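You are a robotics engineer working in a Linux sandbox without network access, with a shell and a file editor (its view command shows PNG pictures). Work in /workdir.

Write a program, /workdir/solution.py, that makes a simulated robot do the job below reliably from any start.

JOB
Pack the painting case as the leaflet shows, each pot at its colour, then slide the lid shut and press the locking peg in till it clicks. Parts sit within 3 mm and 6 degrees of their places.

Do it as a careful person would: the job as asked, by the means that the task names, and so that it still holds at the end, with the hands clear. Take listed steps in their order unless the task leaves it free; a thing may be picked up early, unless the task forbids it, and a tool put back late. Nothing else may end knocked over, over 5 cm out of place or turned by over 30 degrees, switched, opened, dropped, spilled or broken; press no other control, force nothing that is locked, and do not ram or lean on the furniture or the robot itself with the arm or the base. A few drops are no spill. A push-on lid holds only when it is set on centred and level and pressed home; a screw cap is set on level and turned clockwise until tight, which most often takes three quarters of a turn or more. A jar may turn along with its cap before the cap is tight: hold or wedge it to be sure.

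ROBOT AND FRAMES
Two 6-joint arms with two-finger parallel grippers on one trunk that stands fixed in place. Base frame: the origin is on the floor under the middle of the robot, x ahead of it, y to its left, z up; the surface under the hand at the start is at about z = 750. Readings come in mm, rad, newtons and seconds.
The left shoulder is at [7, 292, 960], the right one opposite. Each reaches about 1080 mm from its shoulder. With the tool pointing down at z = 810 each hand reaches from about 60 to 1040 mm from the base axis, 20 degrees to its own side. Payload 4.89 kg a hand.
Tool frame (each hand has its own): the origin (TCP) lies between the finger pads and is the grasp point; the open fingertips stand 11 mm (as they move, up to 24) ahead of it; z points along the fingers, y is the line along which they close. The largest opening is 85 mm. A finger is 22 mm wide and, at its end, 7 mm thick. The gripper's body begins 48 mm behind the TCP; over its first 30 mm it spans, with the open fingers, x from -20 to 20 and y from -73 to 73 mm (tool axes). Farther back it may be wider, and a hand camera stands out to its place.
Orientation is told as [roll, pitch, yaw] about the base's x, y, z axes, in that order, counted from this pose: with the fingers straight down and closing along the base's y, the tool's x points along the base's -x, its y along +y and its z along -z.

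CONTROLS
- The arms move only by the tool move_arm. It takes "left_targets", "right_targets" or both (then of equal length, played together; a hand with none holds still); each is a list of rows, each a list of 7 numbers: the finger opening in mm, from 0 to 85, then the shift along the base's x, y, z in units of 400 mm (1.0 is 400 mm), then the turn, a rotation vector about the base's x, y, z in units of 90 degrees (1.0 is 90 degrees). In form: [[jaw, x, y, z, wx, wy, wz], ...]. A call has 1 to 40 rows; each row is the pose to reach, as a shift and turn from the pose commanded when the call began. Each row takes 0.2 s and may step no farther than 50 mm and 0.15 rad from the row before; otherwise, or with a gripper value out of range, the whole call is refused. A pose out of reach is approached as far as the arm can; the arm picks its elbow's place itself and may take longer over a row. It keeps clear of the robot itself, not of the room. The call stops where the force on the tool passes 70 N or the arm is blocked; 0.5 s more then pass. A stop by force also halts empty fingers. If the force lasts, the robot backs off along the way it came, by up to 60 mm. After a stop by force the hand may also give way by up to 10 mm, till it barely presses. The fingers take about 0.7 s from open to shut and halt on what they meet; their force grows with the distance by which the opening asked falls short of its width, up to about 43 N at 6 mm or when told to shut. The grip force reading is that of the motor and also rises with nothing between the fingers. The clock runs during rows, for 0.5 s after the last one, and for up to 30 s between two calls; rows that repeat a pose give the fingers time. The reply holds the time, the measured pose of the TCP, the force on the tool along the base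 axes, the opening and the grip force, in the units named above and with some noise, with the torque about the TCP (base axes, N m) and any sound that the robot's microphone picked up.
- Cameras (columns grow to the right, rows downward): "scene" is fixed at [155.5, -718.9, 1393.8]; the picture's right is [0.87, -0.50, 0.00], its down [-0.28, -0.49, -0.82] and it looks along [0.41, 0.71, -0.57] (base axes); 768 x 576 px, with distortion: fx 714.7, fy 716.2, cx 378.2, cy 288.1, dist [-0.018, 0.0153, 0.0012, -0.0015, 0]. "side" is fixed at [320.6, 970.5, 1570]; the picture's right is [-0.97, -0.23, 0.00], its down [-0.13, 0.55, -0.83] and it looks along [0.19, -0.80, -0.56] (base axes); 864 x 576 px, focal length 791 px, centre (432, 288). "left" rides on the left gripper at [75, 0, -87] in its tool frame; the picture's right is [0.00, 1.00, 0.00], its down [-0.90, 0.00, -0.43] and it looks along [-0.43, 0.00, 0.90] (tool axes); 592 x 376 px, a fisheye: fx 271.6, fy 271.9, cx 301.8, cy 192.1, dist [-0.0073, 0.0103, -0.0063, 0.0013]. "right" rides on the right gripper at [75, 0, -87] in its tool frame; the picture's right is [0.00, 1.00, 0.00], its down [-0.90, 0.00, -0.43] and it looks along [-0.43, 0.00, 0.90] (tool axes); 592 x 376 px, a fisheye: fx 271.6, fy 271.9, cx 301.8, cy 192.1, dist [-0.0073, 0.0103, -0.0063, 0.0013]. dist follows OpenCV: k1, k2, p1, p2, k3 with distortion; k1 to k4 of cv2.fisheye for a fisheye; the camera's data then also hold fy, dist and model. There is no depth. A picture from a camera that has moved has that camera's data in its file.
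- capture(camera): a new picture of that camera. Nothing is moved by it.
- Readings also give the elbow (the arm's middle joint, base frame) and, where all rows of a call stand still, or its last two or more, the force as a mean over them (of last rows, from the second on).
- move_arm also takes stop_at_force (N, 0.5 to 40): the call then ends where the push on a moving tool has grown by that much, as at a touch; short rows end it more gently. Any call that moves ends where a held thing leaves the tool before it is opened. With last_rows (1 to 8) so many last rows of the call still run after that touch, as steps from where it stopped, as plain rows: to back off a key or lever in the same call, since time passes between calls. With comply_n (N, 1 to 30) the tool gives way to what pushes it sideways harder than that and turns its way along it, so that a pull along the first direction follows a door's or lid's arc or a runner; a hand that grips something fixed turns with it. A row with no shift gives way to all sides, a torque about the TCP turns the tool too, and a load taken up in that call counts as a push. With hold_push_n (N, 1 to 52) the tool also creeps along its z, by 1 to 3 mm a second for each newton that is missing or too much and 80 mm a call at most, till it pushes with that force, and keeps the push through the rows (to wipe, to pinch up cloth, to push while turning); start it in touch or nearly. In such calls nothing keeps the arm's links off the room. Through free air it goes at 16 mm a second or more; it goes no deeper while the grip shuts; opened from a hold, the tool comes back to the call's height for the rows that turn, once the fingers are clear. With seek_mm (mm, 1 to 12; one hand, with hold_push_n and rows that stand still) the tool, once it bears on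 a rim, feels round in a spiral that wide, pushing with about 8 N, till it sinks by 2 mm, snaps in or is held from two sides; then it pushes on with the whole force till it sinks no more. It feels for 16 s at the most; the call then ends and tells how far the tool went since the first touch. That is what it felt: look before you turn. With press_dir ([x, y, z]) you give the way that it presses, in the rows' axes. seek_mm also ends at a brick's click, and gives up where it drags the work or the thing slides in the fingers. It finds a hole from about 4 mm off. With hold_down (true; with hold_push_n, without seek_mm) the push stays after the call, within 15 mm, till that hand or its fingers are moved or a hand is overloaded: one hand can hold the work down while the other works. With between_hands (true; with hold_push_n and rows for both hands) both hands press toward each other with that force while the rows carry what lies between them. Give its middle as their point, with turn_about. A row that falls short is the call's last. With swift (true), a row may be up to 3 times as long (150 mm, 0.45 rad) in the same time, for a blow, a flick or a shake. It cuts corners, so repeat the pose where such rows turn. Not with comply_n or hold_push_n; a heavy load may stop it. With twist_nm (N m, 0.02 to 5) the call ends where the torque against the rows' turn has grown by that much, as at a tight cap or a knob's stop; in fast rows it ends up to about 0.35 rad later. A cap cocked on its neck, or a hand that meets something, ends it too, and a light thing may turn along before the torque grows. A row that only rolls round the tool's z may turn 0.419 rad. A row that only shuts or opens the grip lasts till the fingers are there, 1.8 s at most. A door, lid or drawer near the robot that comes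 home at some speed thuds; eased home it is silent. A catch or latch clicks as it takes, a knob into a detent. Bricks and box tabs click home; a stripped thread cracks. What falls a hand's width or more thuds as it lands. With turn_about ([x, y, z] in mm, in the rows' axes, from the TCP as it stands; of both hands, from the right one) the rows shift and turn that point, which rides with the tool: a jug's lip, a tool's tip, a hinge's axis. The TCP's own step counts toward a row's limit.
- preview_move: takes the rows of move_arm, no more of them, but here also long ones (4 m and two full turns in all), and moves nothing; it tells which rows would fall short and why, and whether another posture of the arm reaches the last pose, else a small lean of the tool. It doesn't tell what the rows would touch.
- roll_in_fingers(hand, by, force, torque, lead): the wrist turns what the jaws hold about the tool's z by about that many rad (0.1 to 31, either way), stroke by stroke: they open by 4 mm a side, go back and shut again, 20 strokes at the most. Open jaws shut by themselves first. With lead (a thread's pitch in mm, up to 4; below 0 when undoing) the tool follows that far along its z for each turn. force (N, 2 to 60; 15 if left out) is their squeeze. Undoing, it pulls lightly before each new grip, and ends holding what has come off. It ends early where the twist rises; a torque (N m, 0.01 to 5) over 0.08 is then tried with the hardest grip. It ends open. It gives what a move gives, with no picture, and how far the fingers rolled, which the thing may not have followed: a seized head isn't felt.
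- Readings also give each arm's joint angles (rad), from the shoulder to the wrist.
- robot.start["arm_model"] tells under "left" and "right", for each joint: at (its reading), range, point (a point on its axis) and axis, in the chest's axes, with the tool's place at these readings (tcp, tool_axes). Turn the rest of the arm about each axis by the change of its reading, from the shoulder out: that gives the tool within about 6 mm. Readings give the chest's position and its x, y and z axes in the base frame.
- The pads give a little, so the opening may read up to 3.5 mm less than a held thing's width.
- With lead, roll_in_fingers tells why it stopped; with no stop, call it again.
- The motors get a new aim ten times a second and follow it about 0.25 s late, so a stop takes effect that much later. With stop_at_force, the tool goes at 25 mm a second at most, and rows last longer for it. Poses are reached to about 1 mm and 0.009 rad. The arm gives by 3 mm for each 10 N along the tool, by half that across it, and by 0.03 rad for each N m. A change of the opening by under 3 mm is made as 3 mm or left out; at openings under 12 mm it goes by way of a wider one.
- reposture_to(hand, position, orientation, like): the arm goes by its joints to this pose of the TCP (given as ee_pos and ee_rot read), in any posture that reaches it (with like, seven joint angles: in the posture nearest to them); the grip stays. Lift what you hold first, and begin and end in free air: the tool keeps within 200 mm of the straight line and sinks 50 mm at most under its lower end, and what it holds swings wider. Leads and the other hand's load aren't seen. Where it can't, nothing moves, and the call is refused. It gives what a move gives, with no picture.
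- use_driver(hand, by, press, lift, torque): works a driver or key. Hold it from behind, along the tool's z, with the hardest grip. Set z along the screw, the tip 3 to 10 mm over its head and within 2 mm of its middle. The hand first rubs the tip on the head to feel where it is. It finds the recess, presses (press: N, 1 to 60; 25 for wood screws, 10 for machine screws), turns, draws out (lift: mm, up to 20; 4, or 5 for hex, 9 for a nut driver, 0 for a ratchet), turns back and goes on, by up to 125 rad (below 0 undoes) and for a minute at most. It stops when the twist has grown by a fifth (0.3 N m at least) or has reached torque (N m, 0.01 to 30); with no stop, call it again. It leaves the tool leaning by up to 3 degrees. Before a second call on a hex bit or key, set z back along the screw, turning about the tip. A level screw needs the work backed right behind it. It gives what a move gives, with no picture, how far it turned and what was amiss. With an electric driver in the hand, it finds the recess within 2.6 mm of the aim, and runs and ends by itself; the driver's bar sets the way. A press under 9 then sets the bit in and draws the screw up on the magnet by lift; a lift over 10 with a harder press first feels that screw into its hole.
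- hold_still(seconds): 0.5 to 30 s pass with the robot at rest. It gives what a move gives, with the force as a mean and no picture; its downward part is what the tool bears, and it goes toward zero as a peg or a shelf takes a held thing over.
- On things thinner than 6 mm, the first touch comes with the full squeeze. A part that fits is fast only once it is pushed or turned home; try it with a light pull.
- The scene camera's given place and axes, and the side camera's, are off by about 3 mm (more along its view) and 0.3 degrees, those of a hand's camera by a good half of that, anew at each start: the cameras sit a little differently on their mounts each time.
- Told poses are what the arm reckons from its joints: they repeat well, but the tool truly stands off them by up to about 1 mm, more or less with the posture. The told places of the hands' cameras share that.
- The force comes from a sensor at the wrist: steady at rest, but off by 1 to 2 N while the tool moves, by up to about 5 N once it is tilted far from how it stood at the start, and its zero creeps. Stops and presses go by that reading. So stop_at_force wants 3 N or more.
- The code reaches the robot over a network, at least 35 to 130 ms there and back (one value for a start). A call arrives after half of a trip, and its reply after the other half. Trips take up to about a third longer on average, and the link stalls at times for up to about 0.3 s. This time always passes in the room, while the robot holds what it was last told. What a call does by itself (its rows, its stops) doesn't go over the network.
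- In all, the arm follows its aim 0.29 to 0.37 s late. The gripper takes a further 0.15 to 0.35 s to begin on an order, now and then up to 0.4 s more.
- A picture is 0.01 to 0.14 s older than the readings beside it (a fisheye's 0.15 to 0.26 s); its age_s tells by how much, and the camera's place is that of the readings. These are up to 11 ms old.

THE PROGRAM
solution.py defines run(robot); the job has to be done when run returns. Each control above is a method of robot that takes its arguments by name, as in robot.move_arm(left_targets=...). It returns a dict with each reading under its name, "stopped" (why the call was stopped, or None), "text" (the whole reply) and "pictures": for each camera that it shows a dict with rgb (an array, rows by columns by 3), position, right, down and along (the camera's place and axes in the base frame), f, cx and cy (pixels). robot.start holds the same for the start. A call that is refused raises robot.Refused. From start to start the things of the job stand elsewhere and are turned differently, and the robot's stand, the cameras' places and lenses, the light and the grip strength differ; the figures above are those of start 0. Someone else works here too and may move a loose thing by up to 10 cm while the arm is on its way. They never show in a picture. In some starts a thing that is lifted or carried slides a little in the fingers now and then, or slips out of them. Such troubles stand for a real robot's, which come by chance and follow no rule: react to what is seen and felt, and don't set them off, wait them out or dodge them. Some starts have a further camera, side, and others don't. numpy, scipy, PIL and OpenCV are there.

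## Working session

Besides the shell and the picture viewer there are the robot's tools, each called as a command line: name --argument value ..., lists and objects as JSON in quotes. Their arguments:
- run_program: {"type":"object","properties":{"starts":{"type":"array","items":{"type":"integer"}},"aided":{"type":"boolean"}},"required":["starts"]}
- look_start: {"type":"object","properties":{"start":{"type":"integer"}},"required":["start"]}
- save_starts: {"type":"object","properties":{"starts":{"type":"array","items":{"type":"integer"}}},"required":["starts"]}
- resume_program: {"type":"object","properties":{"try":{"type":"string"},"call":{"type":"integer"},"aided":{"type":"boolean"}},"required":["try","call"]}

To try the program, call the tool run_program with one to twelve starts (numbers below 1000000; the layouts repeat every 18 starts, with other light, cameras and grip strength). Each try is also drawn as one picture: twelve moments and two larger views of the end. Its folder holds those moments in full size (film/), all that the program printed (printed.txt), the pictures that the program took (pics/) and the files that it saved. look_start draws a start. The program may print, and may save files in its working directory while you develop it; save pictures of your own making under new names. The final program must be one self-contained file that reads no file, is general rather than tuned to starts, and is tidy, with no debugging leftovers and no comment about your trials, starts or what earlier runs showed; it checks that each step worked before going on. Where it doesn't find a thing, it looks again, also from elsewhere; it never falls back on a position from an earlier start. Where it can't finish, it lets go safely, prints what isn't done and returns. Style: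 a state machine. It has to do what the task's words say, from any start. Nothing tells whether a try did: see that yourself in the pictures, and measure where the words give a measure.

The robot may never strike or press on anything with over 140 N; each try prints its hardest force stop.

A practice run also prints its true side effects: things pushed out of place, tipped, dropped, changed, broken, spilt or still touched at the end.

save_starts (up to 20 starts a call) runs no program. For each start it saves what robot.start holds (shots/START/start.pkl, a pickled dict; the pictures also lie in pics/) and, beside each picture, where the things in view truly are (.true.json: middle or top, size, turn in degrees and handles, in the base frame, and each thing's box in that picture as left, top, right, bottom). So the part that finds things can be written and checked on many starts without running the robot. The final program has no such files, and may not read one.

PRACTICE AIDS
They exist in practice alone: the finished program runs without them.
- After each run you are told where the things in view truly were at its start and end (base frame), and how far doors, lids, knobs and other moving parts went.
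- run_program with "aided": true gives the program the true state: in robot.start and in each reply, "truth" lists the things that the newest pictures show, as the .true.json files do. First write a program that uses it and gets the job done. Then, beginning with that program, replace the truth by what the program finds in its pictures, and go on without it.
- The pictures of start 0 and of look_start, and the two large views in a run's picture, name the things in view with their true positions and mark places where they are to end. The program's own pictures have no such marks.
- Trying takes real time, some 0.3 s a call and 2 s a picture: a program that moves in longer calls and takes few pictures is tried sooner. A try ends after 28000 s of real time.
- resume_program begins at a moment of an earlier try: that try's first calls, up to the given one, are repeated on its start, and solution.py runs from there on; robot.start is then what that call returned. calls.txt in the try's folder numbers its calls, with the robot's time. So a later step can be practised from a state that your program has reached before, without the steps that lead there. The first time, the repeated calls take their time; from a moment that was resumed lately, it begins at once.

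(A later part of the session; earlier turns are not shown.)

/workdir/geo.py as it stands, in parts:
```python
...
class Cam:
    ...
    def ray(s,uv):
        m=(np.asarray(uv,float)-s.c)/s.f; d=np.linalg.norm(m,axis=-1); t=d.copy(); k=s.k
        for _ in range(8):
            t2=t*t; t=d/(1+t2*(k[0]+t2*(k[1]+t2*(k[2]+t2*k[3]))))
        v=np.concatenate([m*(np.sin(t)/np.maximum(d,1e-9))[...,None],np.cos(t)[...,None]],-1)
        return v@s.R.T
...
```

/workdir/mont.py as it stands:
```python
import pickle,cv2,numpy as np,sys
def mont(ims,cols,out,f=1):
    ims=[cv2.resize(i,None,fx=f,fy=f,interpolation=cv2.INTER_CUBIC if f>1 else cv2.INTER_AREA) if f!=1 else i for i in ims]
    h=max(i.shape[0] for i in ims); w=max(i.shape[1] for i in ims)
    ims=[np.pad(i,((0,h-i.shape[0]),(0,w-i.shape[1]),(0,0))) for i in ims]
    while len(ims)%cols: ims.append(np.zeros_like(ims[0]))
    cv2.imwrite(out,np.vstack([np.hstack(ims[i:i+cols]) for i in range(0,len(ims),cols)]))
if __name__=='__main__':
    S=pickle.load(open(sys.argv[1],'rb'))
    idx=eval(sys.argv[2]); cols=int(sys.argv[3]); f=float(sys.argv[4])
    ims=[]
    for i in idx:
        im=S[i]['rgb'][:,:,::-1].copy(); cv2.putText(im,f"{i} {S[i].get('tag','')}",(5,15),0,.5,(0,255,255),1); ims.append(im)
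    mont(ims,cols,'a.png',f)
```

View /workdir/a.png

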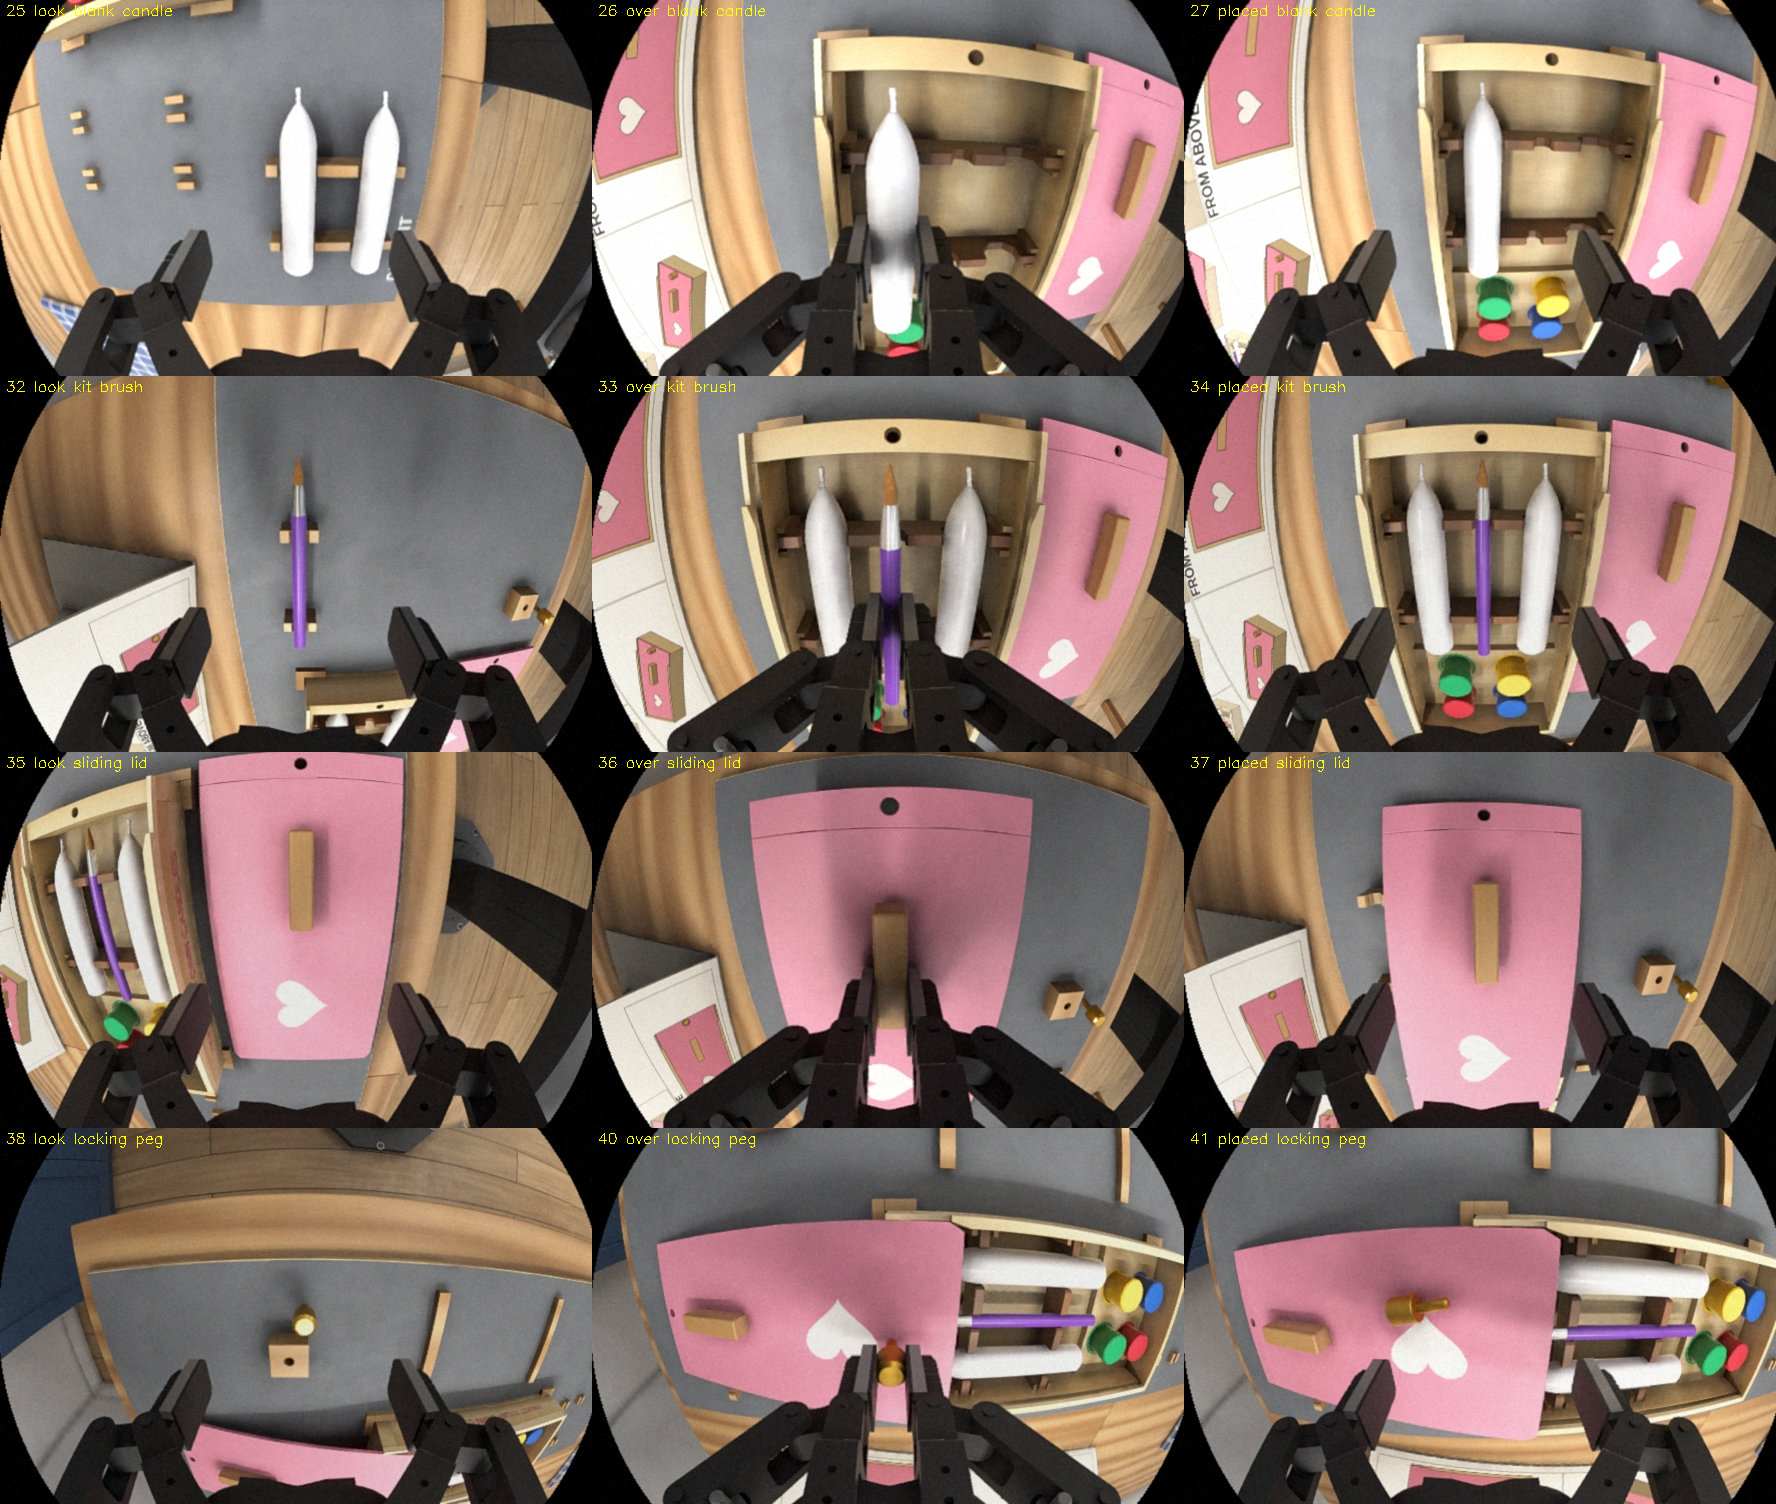

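View /workdir/leaf1.png

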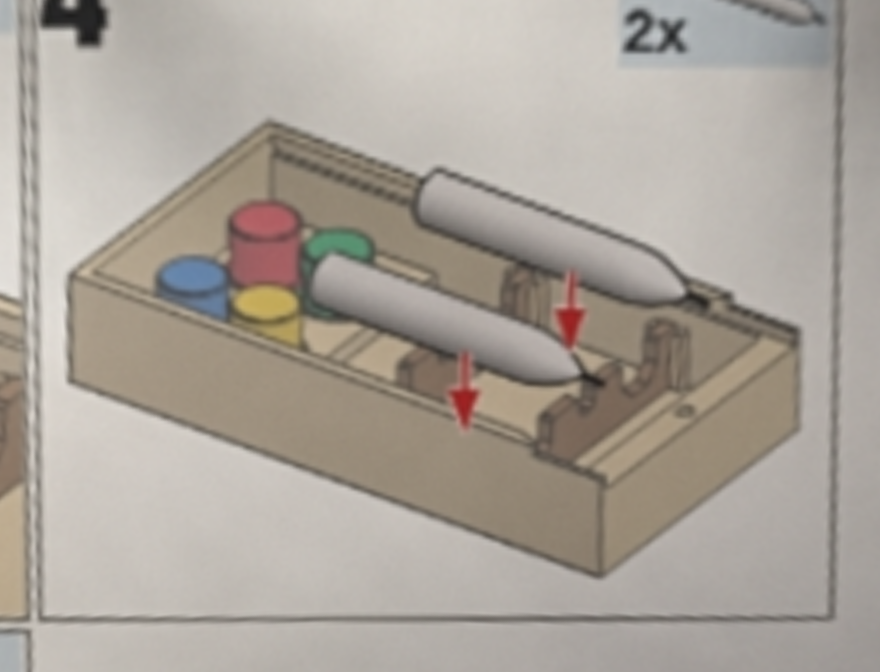

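```bash
cd /workdir && python3 -c "
import pickle,cv2
for f in ['leaf0','leaf1','leaf2','leaf3']: print(f,cv2.imread(f+'.png').shape)
for r in ['002_start5','004_start5','003_start16']:
  try:
    S=pickle.load(open('runs/'+r+'/shots.pkl','rb'))
    for i,s in enumerate(S): print(r,i,s.get('tag'),s['position'],s['along'])
  except Exception as e: print(r,e)
"; ls runs/*
```

```text
leaf0 (672, 880, 3)
leaf1 (672, 880, 3)
leaf2 (672, 880, 3)
leaf3 (672, 880, 3)
002_start5 0 leaf [ 668.7   73.3 1094.1] [ 0.77   -0.0013 -0.6381]
002_start5 1 leaf [ 668.7  -27.  1093.9] [ 0.7696 -0.0013 -0.6385]
002_start5 2 leaf [ 668.9 -126.9 1094.1] [ 0.77   -0.0012 -0.638 ]
002_start5 3 leaf [ 669.2 -126.7 1024.1] [ 0.7699 -0.0016 -0.6381]
002_start5 4 leaf [ 668.7  -26.8 1024. ] [ 0.7697 -0.0018 -0.6385]
002_start5 5 leaf [ 669.2   72.8 1024. ] [ 0.7698 -0.0014 -0.6383]
002_start5 6 case0_-100 [ 539.6 -120.3  933.9] [ 0.4303  0.002  -0.9027]
002_start5 7 case0_-40 [539.1 -60.2 933.7] [ 0.4299  0.001  -0.9029]
002_start5 8 case0_20 [ 5.396e+02 -1.000e-01  9.339e+02] [ 4.302e-01  9.000e-04 -9.027e-01]
002_start5 9 case0_80 [539.4  60.2 933.4] [ 0.43    0.0012 -0.9029]
002_start5 10 case90_-100 [ 614.9 -195.4  933.7] [-3.000e-04  4.295e-01 -9.030e-01]
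002_start5 11 case90_-40 [ 614.6 -134.6  934.1] [-8.000e-04  4.284e-01 -9.035e-01]
002_start5 12 case90_20 [614.4 -74.8 933.3] [-3.000e-04  4.289e-01 -9.033e-01]
002_start5 13 case90_80 [614.6 -15.2 933.8] [-3.000e-04  4.290e-01 -9.033e-01]
002_start5 14 case-90_-100 [613.6 -45.4 933.7] [ 0.0058 -0.4282 -0.9037]
002_start5 15 case-90_-40 [614.   15.  933.7] [ 0.0052 -0.4293 -0.9032]
002_start5 16 case-90_20 [614.  75. 934.] [ 0.0054 -0.4292 -0.9032]
002_start5 17 case-90_80 [613.8 135.1 933.4] [ 0.0058 -0.4291 -0.9032]
002_start5 18 brush [ 610.9 -265.4  918.8] [ 4.296e-01 -2.000e-04 -9.030e-01]
002_start5 19 peg [ 394.5 -210.5  918.7] [ 4.303e-01 -6.000e-04 -9.026e-01]
002_start5 20 lid [394.4 -99.8 918.6] [ 0.4296 -0.0011 -0.903 ]
002_start5 21 lid [394.6  20.2 918.3] [ 0.4297 -0.0013 -0.9029]
002_start5 22 rib [555.  199.6 917.2] [ 4.274e-01 -2.000e-04 -9.041e-01]
002_start5 23 rib [630.1 124.8 917.1] [-0.0039  0.4303 -0.9027]
002_start5 24 rib [630.   75.4 902. ] [-0.0033  0.4309 -0.9024]
002_start5 25 candle [475.  154.  926.7] [-0.003   0.4299 -0.9029]
002_start5 26 candle [399.6 228.7 917.3] [ 4.278e-01  6.000e-04 -9.039e-01]
004_start5 0 leaf [756.  123.8 924.7] [ 0.9929  0.0237 -0.1161]
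004_start5 1 leaf [759.5 119.2 930.3] [ 0.9929  0.0237 -0.1159]
004_start5 2 leaf [759.3  19.3 925. ] [ 0.9929  0.0239 -0.1159]
004_start5 3 leaf [761.5 -80.4 924.3] [ 0.993   0.0236 -0.1159]
004_start5 4 leaf [ 800.5 -175.   986.1] [ 0.9929  0.0233 -0.1165]
004_start5 5 leaf [ 797.9 -171.   980. ] [ 0.993   0.0236 -0.1156]
004_start5 6 leaf [798.3 -71.2 985.5] [ 0.993   0.0235 -0.1159]
004_start5 7 leaf [795.1  28.9 985.3] [ 0.993   0.0234 -0.1159]
004_start5 8 leaf [792.3 132.7 985.4] [ 0.9931  0.0234 -0.1155]
004_start5 9 leaf [691.7  82.8 857.7] [ 0.9929  0.024  -0.1159]
004_start5 10 leaf [ 696.8 -125.8  857.9] [ 0.993   0.0235 -0.116 ]
004_start5 11 case0_-110 [ 595.1 -119.5  908.7] [ 4.287e-01 -7.000e-04 -9.034e-01]
004_start5 12 case0_-60 [594.7 -69.6 908.3] [ 0.4286 -0.001  -0.9035]
004_start5 13 case0_0 [594.9 -10.  909. ] [ 0.4289 -0.001  -0.9034]
004_start5 14 case0_70 [594.3  60.5 908.5] [ 0.4286 -0.0012 -0.9035]
004_start5 15 case0_110 [594.7 100.3 908.9] [ 0.4285 -0.0011 -0.9035]
004_start5 16 case90_-110 [ 609.9 -134.3  908.6] [-0.001   0.4284 -0.9036]
004_start5 17 case90_-60 [609.8 -84.3 908.7] [-0.0011  0.4282 -0.9036]
004_start5 18 case90_0 [609.4 -24.9 908.5] [ 0.0026  0.4312 -0.9022]
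004_start5 19 case90_70 [610.   45.3 908.4] [ 0.0022  0.4314 -0.9022]
004_start5 20 case90_110 [609.8  85.3 908. ] [ 0.0021  0.4314 -0.9022]
004_start5 21 case180_-110 [626.8 -85.6 907.9] [-0.3518  0.2514 -0.9017]
004_start5 22 case180_-60 [627.5 -35.9 908.1] [-0.3516  0.2509 -0.9019]
004_start5 23 case180_0 [627.2  24.4 908.6] [-0.3513  0.2506 -0.9021]
004_start5 24 case180_70 [626.8  94.3 908.9] [-0.3512  0.251  -0.9021]
004_start5 25 case180_110 [627.3 134.5 908.8] [-0.3512  0.2505 -0.9022]
004_start5 26 case-90_-110 [642.6 -49.6 908.8] [-0.1163 -0.4145 -0.9026]
004_start5 27 case-90_-60 [6.426e+02 4.000e-01 9.088e+02] [-0.116  -0.4147 -0.9025]
004_start5 28 case-90_0 [642.7  60.4 908.5] [-0.1164 -0.4147 -0.9025]
004_start5 29 case-90_70 [642.3 130.1 908.6] [-0.1162 -0.415  -0.9024]
004_start5 30 case-90_110 [642.6 169.6 908.7] [-0.1162 -0.4152 -0.9023]
004_start5 31 entry [ 602.6 -150.2  834. ] [ 0.1132  0.932  -0.3445]
004_start5 32 entry [ 657.5 -140.2  834.7] [ 0.1133  0.932  -0.3445]
004_start5 33 entry [ 547.4 -140.5  834.2] [ 0.1133  0.9319 -0.3445]
004_start5 34 wall [574.4 -32.9 847.4] [ 0.8994 -0.1212 -0.4201]
004_start5 35 wall [574.6  27.8 847.6] [ 0.8984 -0.1227 -0.4215]
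004_start5 36 wall [574.9 147.7 847.4] [ 0.8985 -0.1245 -0.4211]
004_start5 37 rib [616.7 130.  833.7] [ 0.1164  0.9321 -0.343 ]
004_start5 38 lid [ 457.4 -150.1  815.7] [ 0.1165  0.9324 -0.3421]
004_start5 39 peg [ 324.3 -125.4  811.8] [ 0.931  -0.1142 -0.3464]
004_start5 40 lid [333.8  27.9 816.2] [ 0.931  -0.1144 -0.3466]
004_start5 41 candle [334.3 308.3 912.1] [ 0.9308 -0.115  -0.3469]
004_start5 42 brush [ 574.8 -184.1  922.7] [ 0.9311 -0.1142 -0.3464]
003_start16 [Errno 2] No such file or directory: 'runs/003_start16/shots.pkl'
runs/002_start5:
calls.txt
corr.npy
film
film.png
pics
printed.txt
shots.pkl
solution.py

runs/003_start16:
pics

runs/004_start5:
calls.txt
corr.npy
film
film.png
pics
printed.txt
shots.pkl
solution.py

runs/005_start5:
calls.txt
film
film.png
pics
printed.txt
shots.pkl
solution.py

runs/006_start0:
calls.txt
film
film.png
pics
printed.txt
shots.pkl
solution.py

runs/006_start16:
calls.txt
film
film.png
pics
printed.txt
shots.pkl
solution.py

runs/006_start19:
calls.txt
film
film.png
pics
printed.txt
shots.pkl
solution.py

runs/006_start4:
calls.txt
film
film.png
pics
printed.txt
shots.pkl
solution.py
```

```bash
cd /workdir && python3 mont.py runs/004_start5/shots.pkl "[0,1,2,3,4,5,6,7,8,9,10]" 3 1
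```

```text
(no output)
```

View /workdir/a.png

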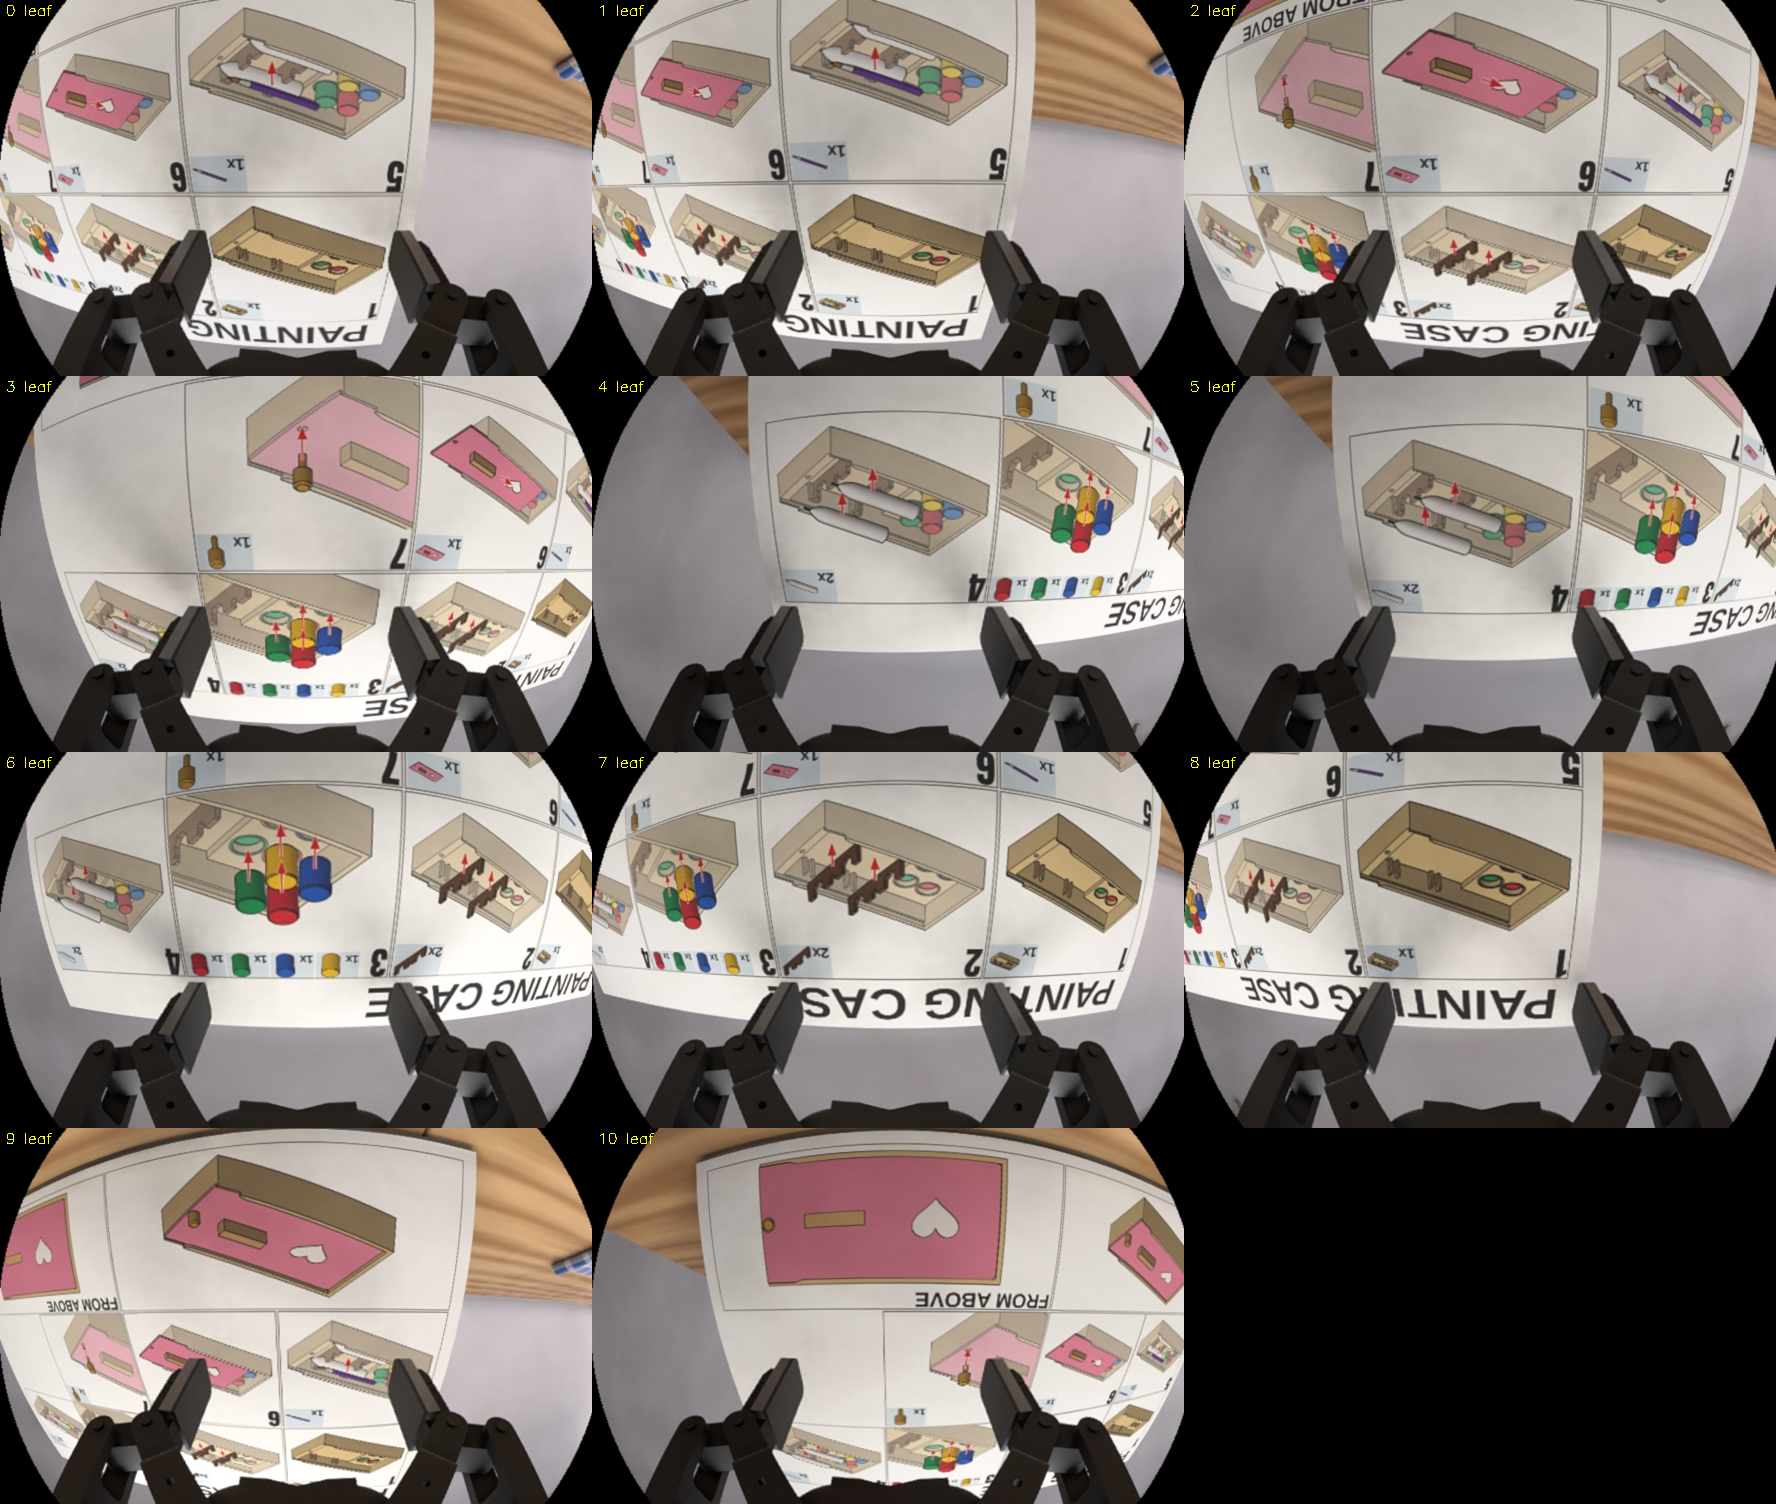

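```bash
cd /workdir && python3 -c "
import cv2,numpy as np
a=cv2.imread('leaf1.png'); b=cv2.imread('leaf2.png')
out=[]
for im in (a,b):
    im=cv2.resize(im[90:600,40:840],None,fx=2,fy=2,interpolation=cv2.INTER_CUBIC)
    for x in range(50,840,50): cv2.line(im,((x-40)*2,0),((x-40)*2,8),(255,0,0),1); cv2.putText(im,str(x),((x-40)*2-10,22),0,.4,(255,0,0),1)
    out.append(im)
cv2.imwrite('a.png',out[1])
"
```

```text
(no output)
```

View /workdir/a.png

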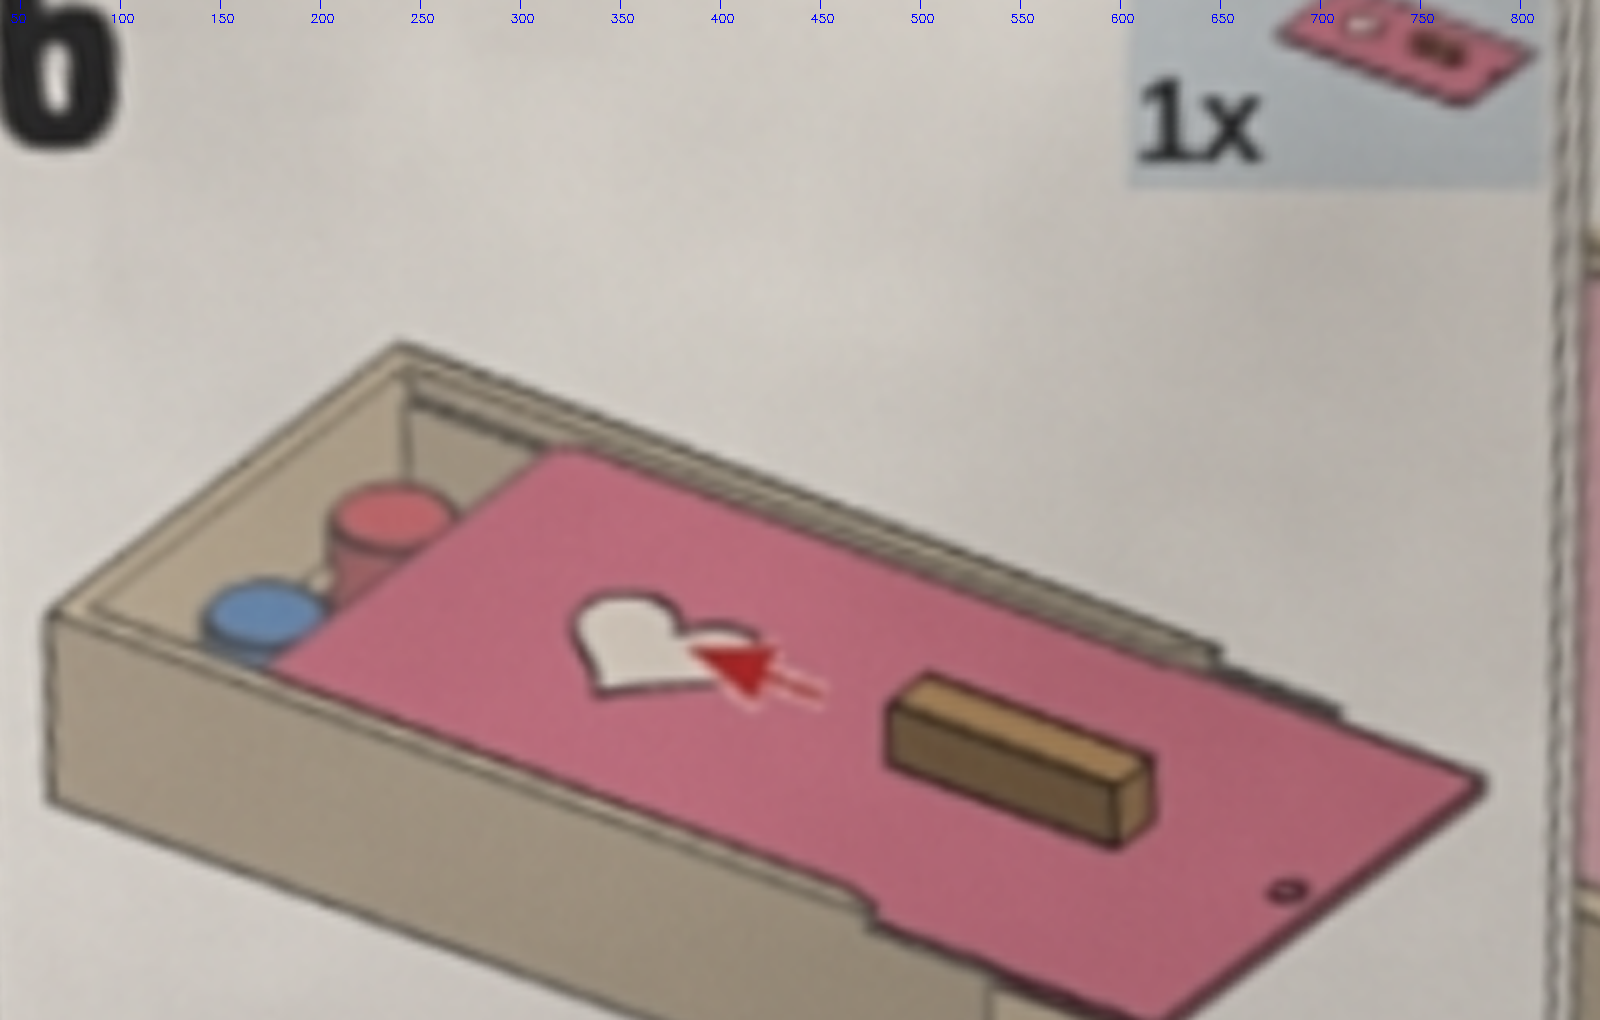

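```bash
cd /workdir && python3 -c "
import cv2,numpy as np
a=cv2.imread('leaf0.png'); cv2.imwrite('a.png',a)
"
```

```text
(no output)
```

View /workdir/a.png

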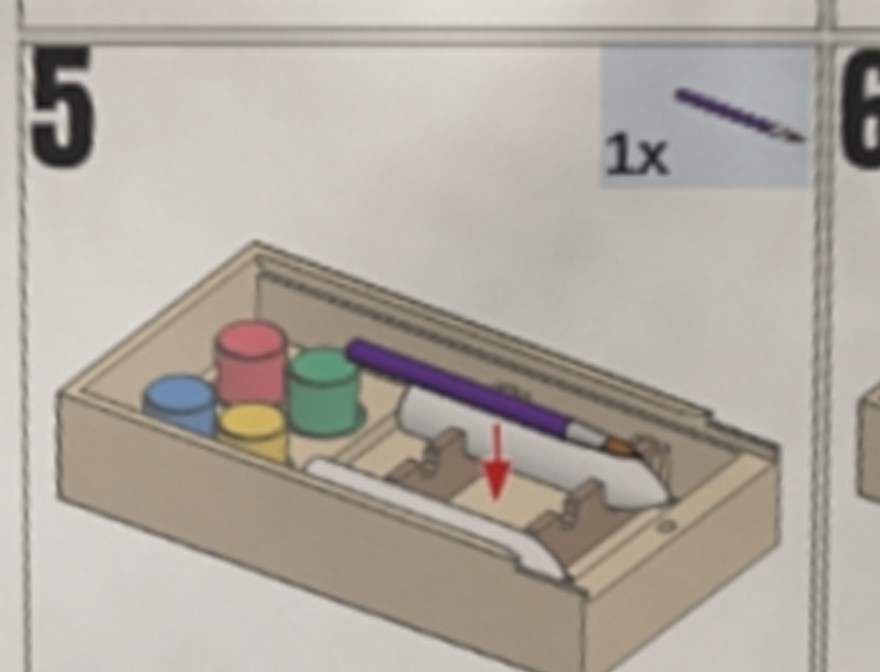

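```bash
mkdir -p /workdir/src && cd /workdir && cat > src/a_geometry.py <<'EOF'
"""Packs the painting case, slides its lid shut and presses the locking peg in.

Lengths are in mm, angles in degrees, forces in N; poses are 4 x 4 matrices in the base frame.
"""
import itertools
from dataclasses import dataclass, field

import cv2
import numpy as np
from scipy.spatial import ConvexHull
from scipy.spatial.transform import Rotation

# ---------------------------------------------------------------------------------------------
# Geometry
# ---------------------------------------------------------------------------------------------

X, Y, Z = np.eye(3)


def turn(axis, degrees):
    return Rotation.from_rotvec(np.radians(degrees) * np.asarray(axis, float)).as_matrix()


def pose(position=(0, 0, 0), rotation=np.eye(3)):
    result = np.eye(4)
    result[:3, :3], result[:3, 3] = rotation, position
    return result


def inverse(frame):
    return pose(-frame[:3, :3].T @ frame[:3, 3], frame[:3, :3].T)


def carry(frame, points):
    return np.asarray(points, float) @ frame[:3, :3].T + frame[:3, 3]


def shifted(frame, shift):
    return pose(frame[:3, 3] + shift, frame[:3, :3])


def nudged(frame, step):
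    """The frame shifted by step[:3] and turned about its own origin by step[3:]."""
    return pose(frame[:3, 3] + step[:3], turn(step[3:], 1) @ frame[:3, :3])


def difference(frame, origin):
    """The step that nudges origin onto frame."""
    rotation = Rotation.from_matrix(frame[:3, :3] @ origin[:3, :3].T)
    return np.r_[frame[:3, 3] - origin[:3, 3], np.degrees(rotation.as_rotvec())]


def norm(vectors):
    return np.linalg.norm(vectors, axis=-1)


def unit(vectors):
    return vectors / np.maximum(norm(vectors), 1e-9)[..., None]


def angle_between(a, b):
    return np.degrees(np.arctan2(norm(np.cross(a, b)), np.dot(a, b)))


def shortest_turn(start, goal):
    axis = np.cross(start, goal)
    if norm(axis) < 1e-6:
        axis = np.cross(start, X if abs(start[0]) < 0.9 else Y)
    return turn(unit(axis), angle_between(start, goal))


def heading(vector):
    return np.degrees(np.arctan2(vector[1], vector[0]))


def circle(radius, z, count=28, centre=(0, 0)):
    angles = np.linspace(0, 2 * np.pi, count, endpoint=False)
    return np.c_[centre[0] + radius * np.cos(angles), centre[1] + radius * np.sin(angles),
                 np.full(count, z)]


def box(xs, ys, zs):
    return np.array(list(itertools.product(xs, ys, zs)), float)


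def prism(corners, zs):
    return np.array([(x, y, z) for x, y in corners for z in zs], float)


def lathe(*rings):
    """A convex body of revolution from (radius, z) pairs."""
    return np.vstack([circle(radius, z) for radius, z in rings])


def mirrored(*pieces, axis=0):
    flip = np.where(np.arange(3) == axis, -1, 1)
    return [*pieces, *(piece * flip for piece in pieces)]


def along_line(start, end, spacing):
    count = max(1, round(norm(np.subtract(end, start)) / spacing))
    return start + np.outer((np.arange(count) + 0.5) / count, np.subtract(end, start))


class Solid:
    """A union of convex pieces, each given by its corner points."""

    def __init__(self, pieces, spacing=2.0):
        self.pieces = pieces
        self.corners = np.vstack(pieces)
        planes, samples = [], []
        for piece in pieces:
            hull = ConvexHull(piece)
            planes.append(np.unique(hull.equations.round(5), axis=0))
            for face, neighbours in enumerate(hull.neighbors):
                for corner, other in enumerate(neighbours):
                    first, second = hull.equations[[face, other], :3]
                    if other > face and first @ second < 0.9999:
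                        start, end = piece[np.delete(hull.simplices[face], corner)]
                        samples += [(point, unit(end - start), first, second)
                                    for point in along_line(start, end, spacing)]
        most = max(map(len, planes))
        self.planes = np.array([np.resize(piece, (most, 4)) for piece in planes], np.float32)
        self.edges, self.tangents, self.first, self.second = np.swapaxes(samples, 0, 1)

    def distance(self, frame, points):
        """Rough distance of points from the surface; below zero inside."""
        local = carry(inverse(frame), points).astype(np.float32)
        heights = np.einsum('kmi,ni->nkm', self.planes[..., :3], local) + self.planes[..., 3]
        return heights.max(2).min(1)

    def blocks(self, frame, eye, points):
        """Which of the sight lines from eye to points pass through the solid."""
        start = carry(inverse(frame), eye).astype(np.float32)
        lines = carry(inverse(frame), points).astype(np.float32) - start
        height = self.planes[..., :3] @ start + self.planes[..., 3]
        rate = (lines @ self.planes[..., :3].reshape(-1, 3).T).reshape(-1, *height.shape) + 1e-9
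        crossing = -height / rate
        entry = np.where(rate < 0, crossing, 0).max(2)
        leave = np.where(rate > 0, crossing, 1).min(2)
        return (np.maximum(entry, 0) < np.minimum(leave, 1)).any(1)

    def outline(self, frame, eye):
        """Points of the outline as seen from eye and the outward directions, in own axes."""
        own_eye = carry(inverse(frame), eye)
        sight = self.edges - own_eye
        rim = (sight * self.first).sum(1) * (sight * self.second).sum(1) < 0
        points, sight = self.edges[rim], sight[rim]
        outward = unit(np.cross(self.tangents[rim], sight))
        outward *= np.sign((outward * (self.first + self.second)[rim]).sum(1))[:, None]
        free = ~self.blocks(np.eye(4), own_eye, points + 0.5 * outward + sight + 0.5 * outward)
        return points[free], outward[free]


EOF
cat > src/b_kit.py <<'EOF'
# ---------------------------------------------------------------------------------------------
# The kit. Case axes: x across, y from the low front wall to the pots, z up from the underside.
# ---------------------------------------------------------------------------------------------

CASE_HEIGHT = 48
FRONT_WALL_HEIGHT = 39
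BOARD_THICKNESS = 9
PEG_HOLE = np.array([0, -117, FRONT_WALL_HEIGHT])
WELLS = [(-24, 96), (24, 96), (-24, 62), (24, 62)]
RING_HEIGHT, RING_RADIUS = 13.2, 16.35
RIB_SLOTS = (-68, -2)

CASE = Solid([
    box((-66, 66), (-124, 124), (0, 5)),
    box((-66, 66), (-124, -110), (0, FRONT_WALL_HEIGHT)),
    box((-66, 66), (118, 124), (0, CASE_HEIGHT)),
    box((-60, 60), (42, 118), (0, 13)),
    *mirrored(box((60, 66), (-124, 124), (0, FRONT_WALL_HEIGHT)),
              box((63, 66), (-124, 124), (0, 44)),
              prism([(66, -92), (63, -92), (60, -82), (60, 124), (66, 124)], (44, CASE_HEIGHT)),
              *(box((54, 60), (slot + side * 3.3, slot + side * 7.3), (0, 30))
                for slot in RIB_SLOTS for side in (-1, 1)))], spacing=6)

RIB = Solid([
    box((-59.5, 59.5), (-3, 3), (-13, -4)),
    box((-23.3, 23.3), (-3, 3), (-13, 3.5)),
    *mirrored(box((46.7, 59.5), (-3, 3), (-13, 13)), box((5.2, 23.3), (-3, 3), (-13, 13)))])
POT = Solid([lathe((13, -15.5), (13, 7.5)), lathe((14, 7.5), (14, 15.5))])
CANDLE = Solid([lathe((11, 66), (11, -30), (2.5, -55)), lathe((1, -55), (1, -65))])
BRUSH = Solid([lathe((4.5, 69), (4.5, -36))])
LID = Solid([prism([(62.5, -121), (62.5, 113), (58.5, 121), (-58.5, 121), (-62.5, 113),
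                    (-62.5, -121)], (-2, 2))], spacing=4)
PEG = Solid([lathe((7.5, 0), (7.5, 16)), lathe((3, -16), (3, 0))], spacing=1.2)


def finger_reach(opening):
    """How far the fingertips stand ahead of the TCP."""
    return np.sqrt(57.5 ** 2 - (opening / 2 - 5.7) ** 2) - 33


def hand_solid(opening):
    """The gripper and its camera in tool axes."""
    tip, side = finger_reach(opening), opening / 2
    pad = box((-11, 11), (side, side + 8), (tip - 38, tip))
    link = np.vstack([box((-14, 14), (side + 1, side + 16), [tip - 30]),
                      box((-19, 19), (side - 1, side + 32), [tip - 46]),
                      box((-19, 19), (8, 66), [-72])])
    body = [box((-20, 20), (-40, 40), (-80, -48)), lathe((42, -80), (42, -180))]
    return Solid([*mirrored(pad, link, axis=1), *body], spacing=5)


EOF
cat > dev.py <<'EOF'
import sys,glob,pickle,numpy as np,cv2,importlib,types,os
def build(out='main.py'):
    s=''.join(open(f).read() for f in sorted(glob.glob('/workdir/src/*.py'))); open('/workdir/'+out,'w').write(s.rstrip('\n')+'\n')
build()
from main import *
import main
from mont import mont
def old(run): return pickle.load(open(f'/workdir/runs/{run}/shots.pkl','rb'))
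EOF
python3 - <<'EOF'
from dev import *
import geo,time
S=old('006_start0'); ims=[]
for i in (3,4,14,26):
    s=S[i]; c=geo.Cam(s); T=pose(s['tcp'],Rotation.from_euler('xyz',s['rot']).as_matrix()@np.diag([-1,1,-1]))
    t=time.time(); H=hand_solid(s['width']); print(time.time()-t,len(H.edges))
    im=np.clip((s['rgb'][:,:,::-1]/255.)**.6*255,0,255).astype(np.uint8).copy()
    uv=np.stack(np.meshgrid(np.arange(0,592,2),np.arange(0,376,2)),-1).reshape(-1,2); P=c.p+c.ray(uv)*300
    m=H.blocks(T,c.p,P).reshape(188,296).astype(np.uint8); m=cv2.resize(m,(592,376),interpolation=cv2.INTER_NEAREST)
    im[m!=cv2.erode(m,np.ones((2,2)))]=(0,255,0); ims.append(im[170:])
mont(ims,2,'a.png',1.6)
EOF
```

```text
0.010875225067138672 1220
0.010632991790771484 1200
0.01059722900390625 1196
0.010663747787475586 1196
```

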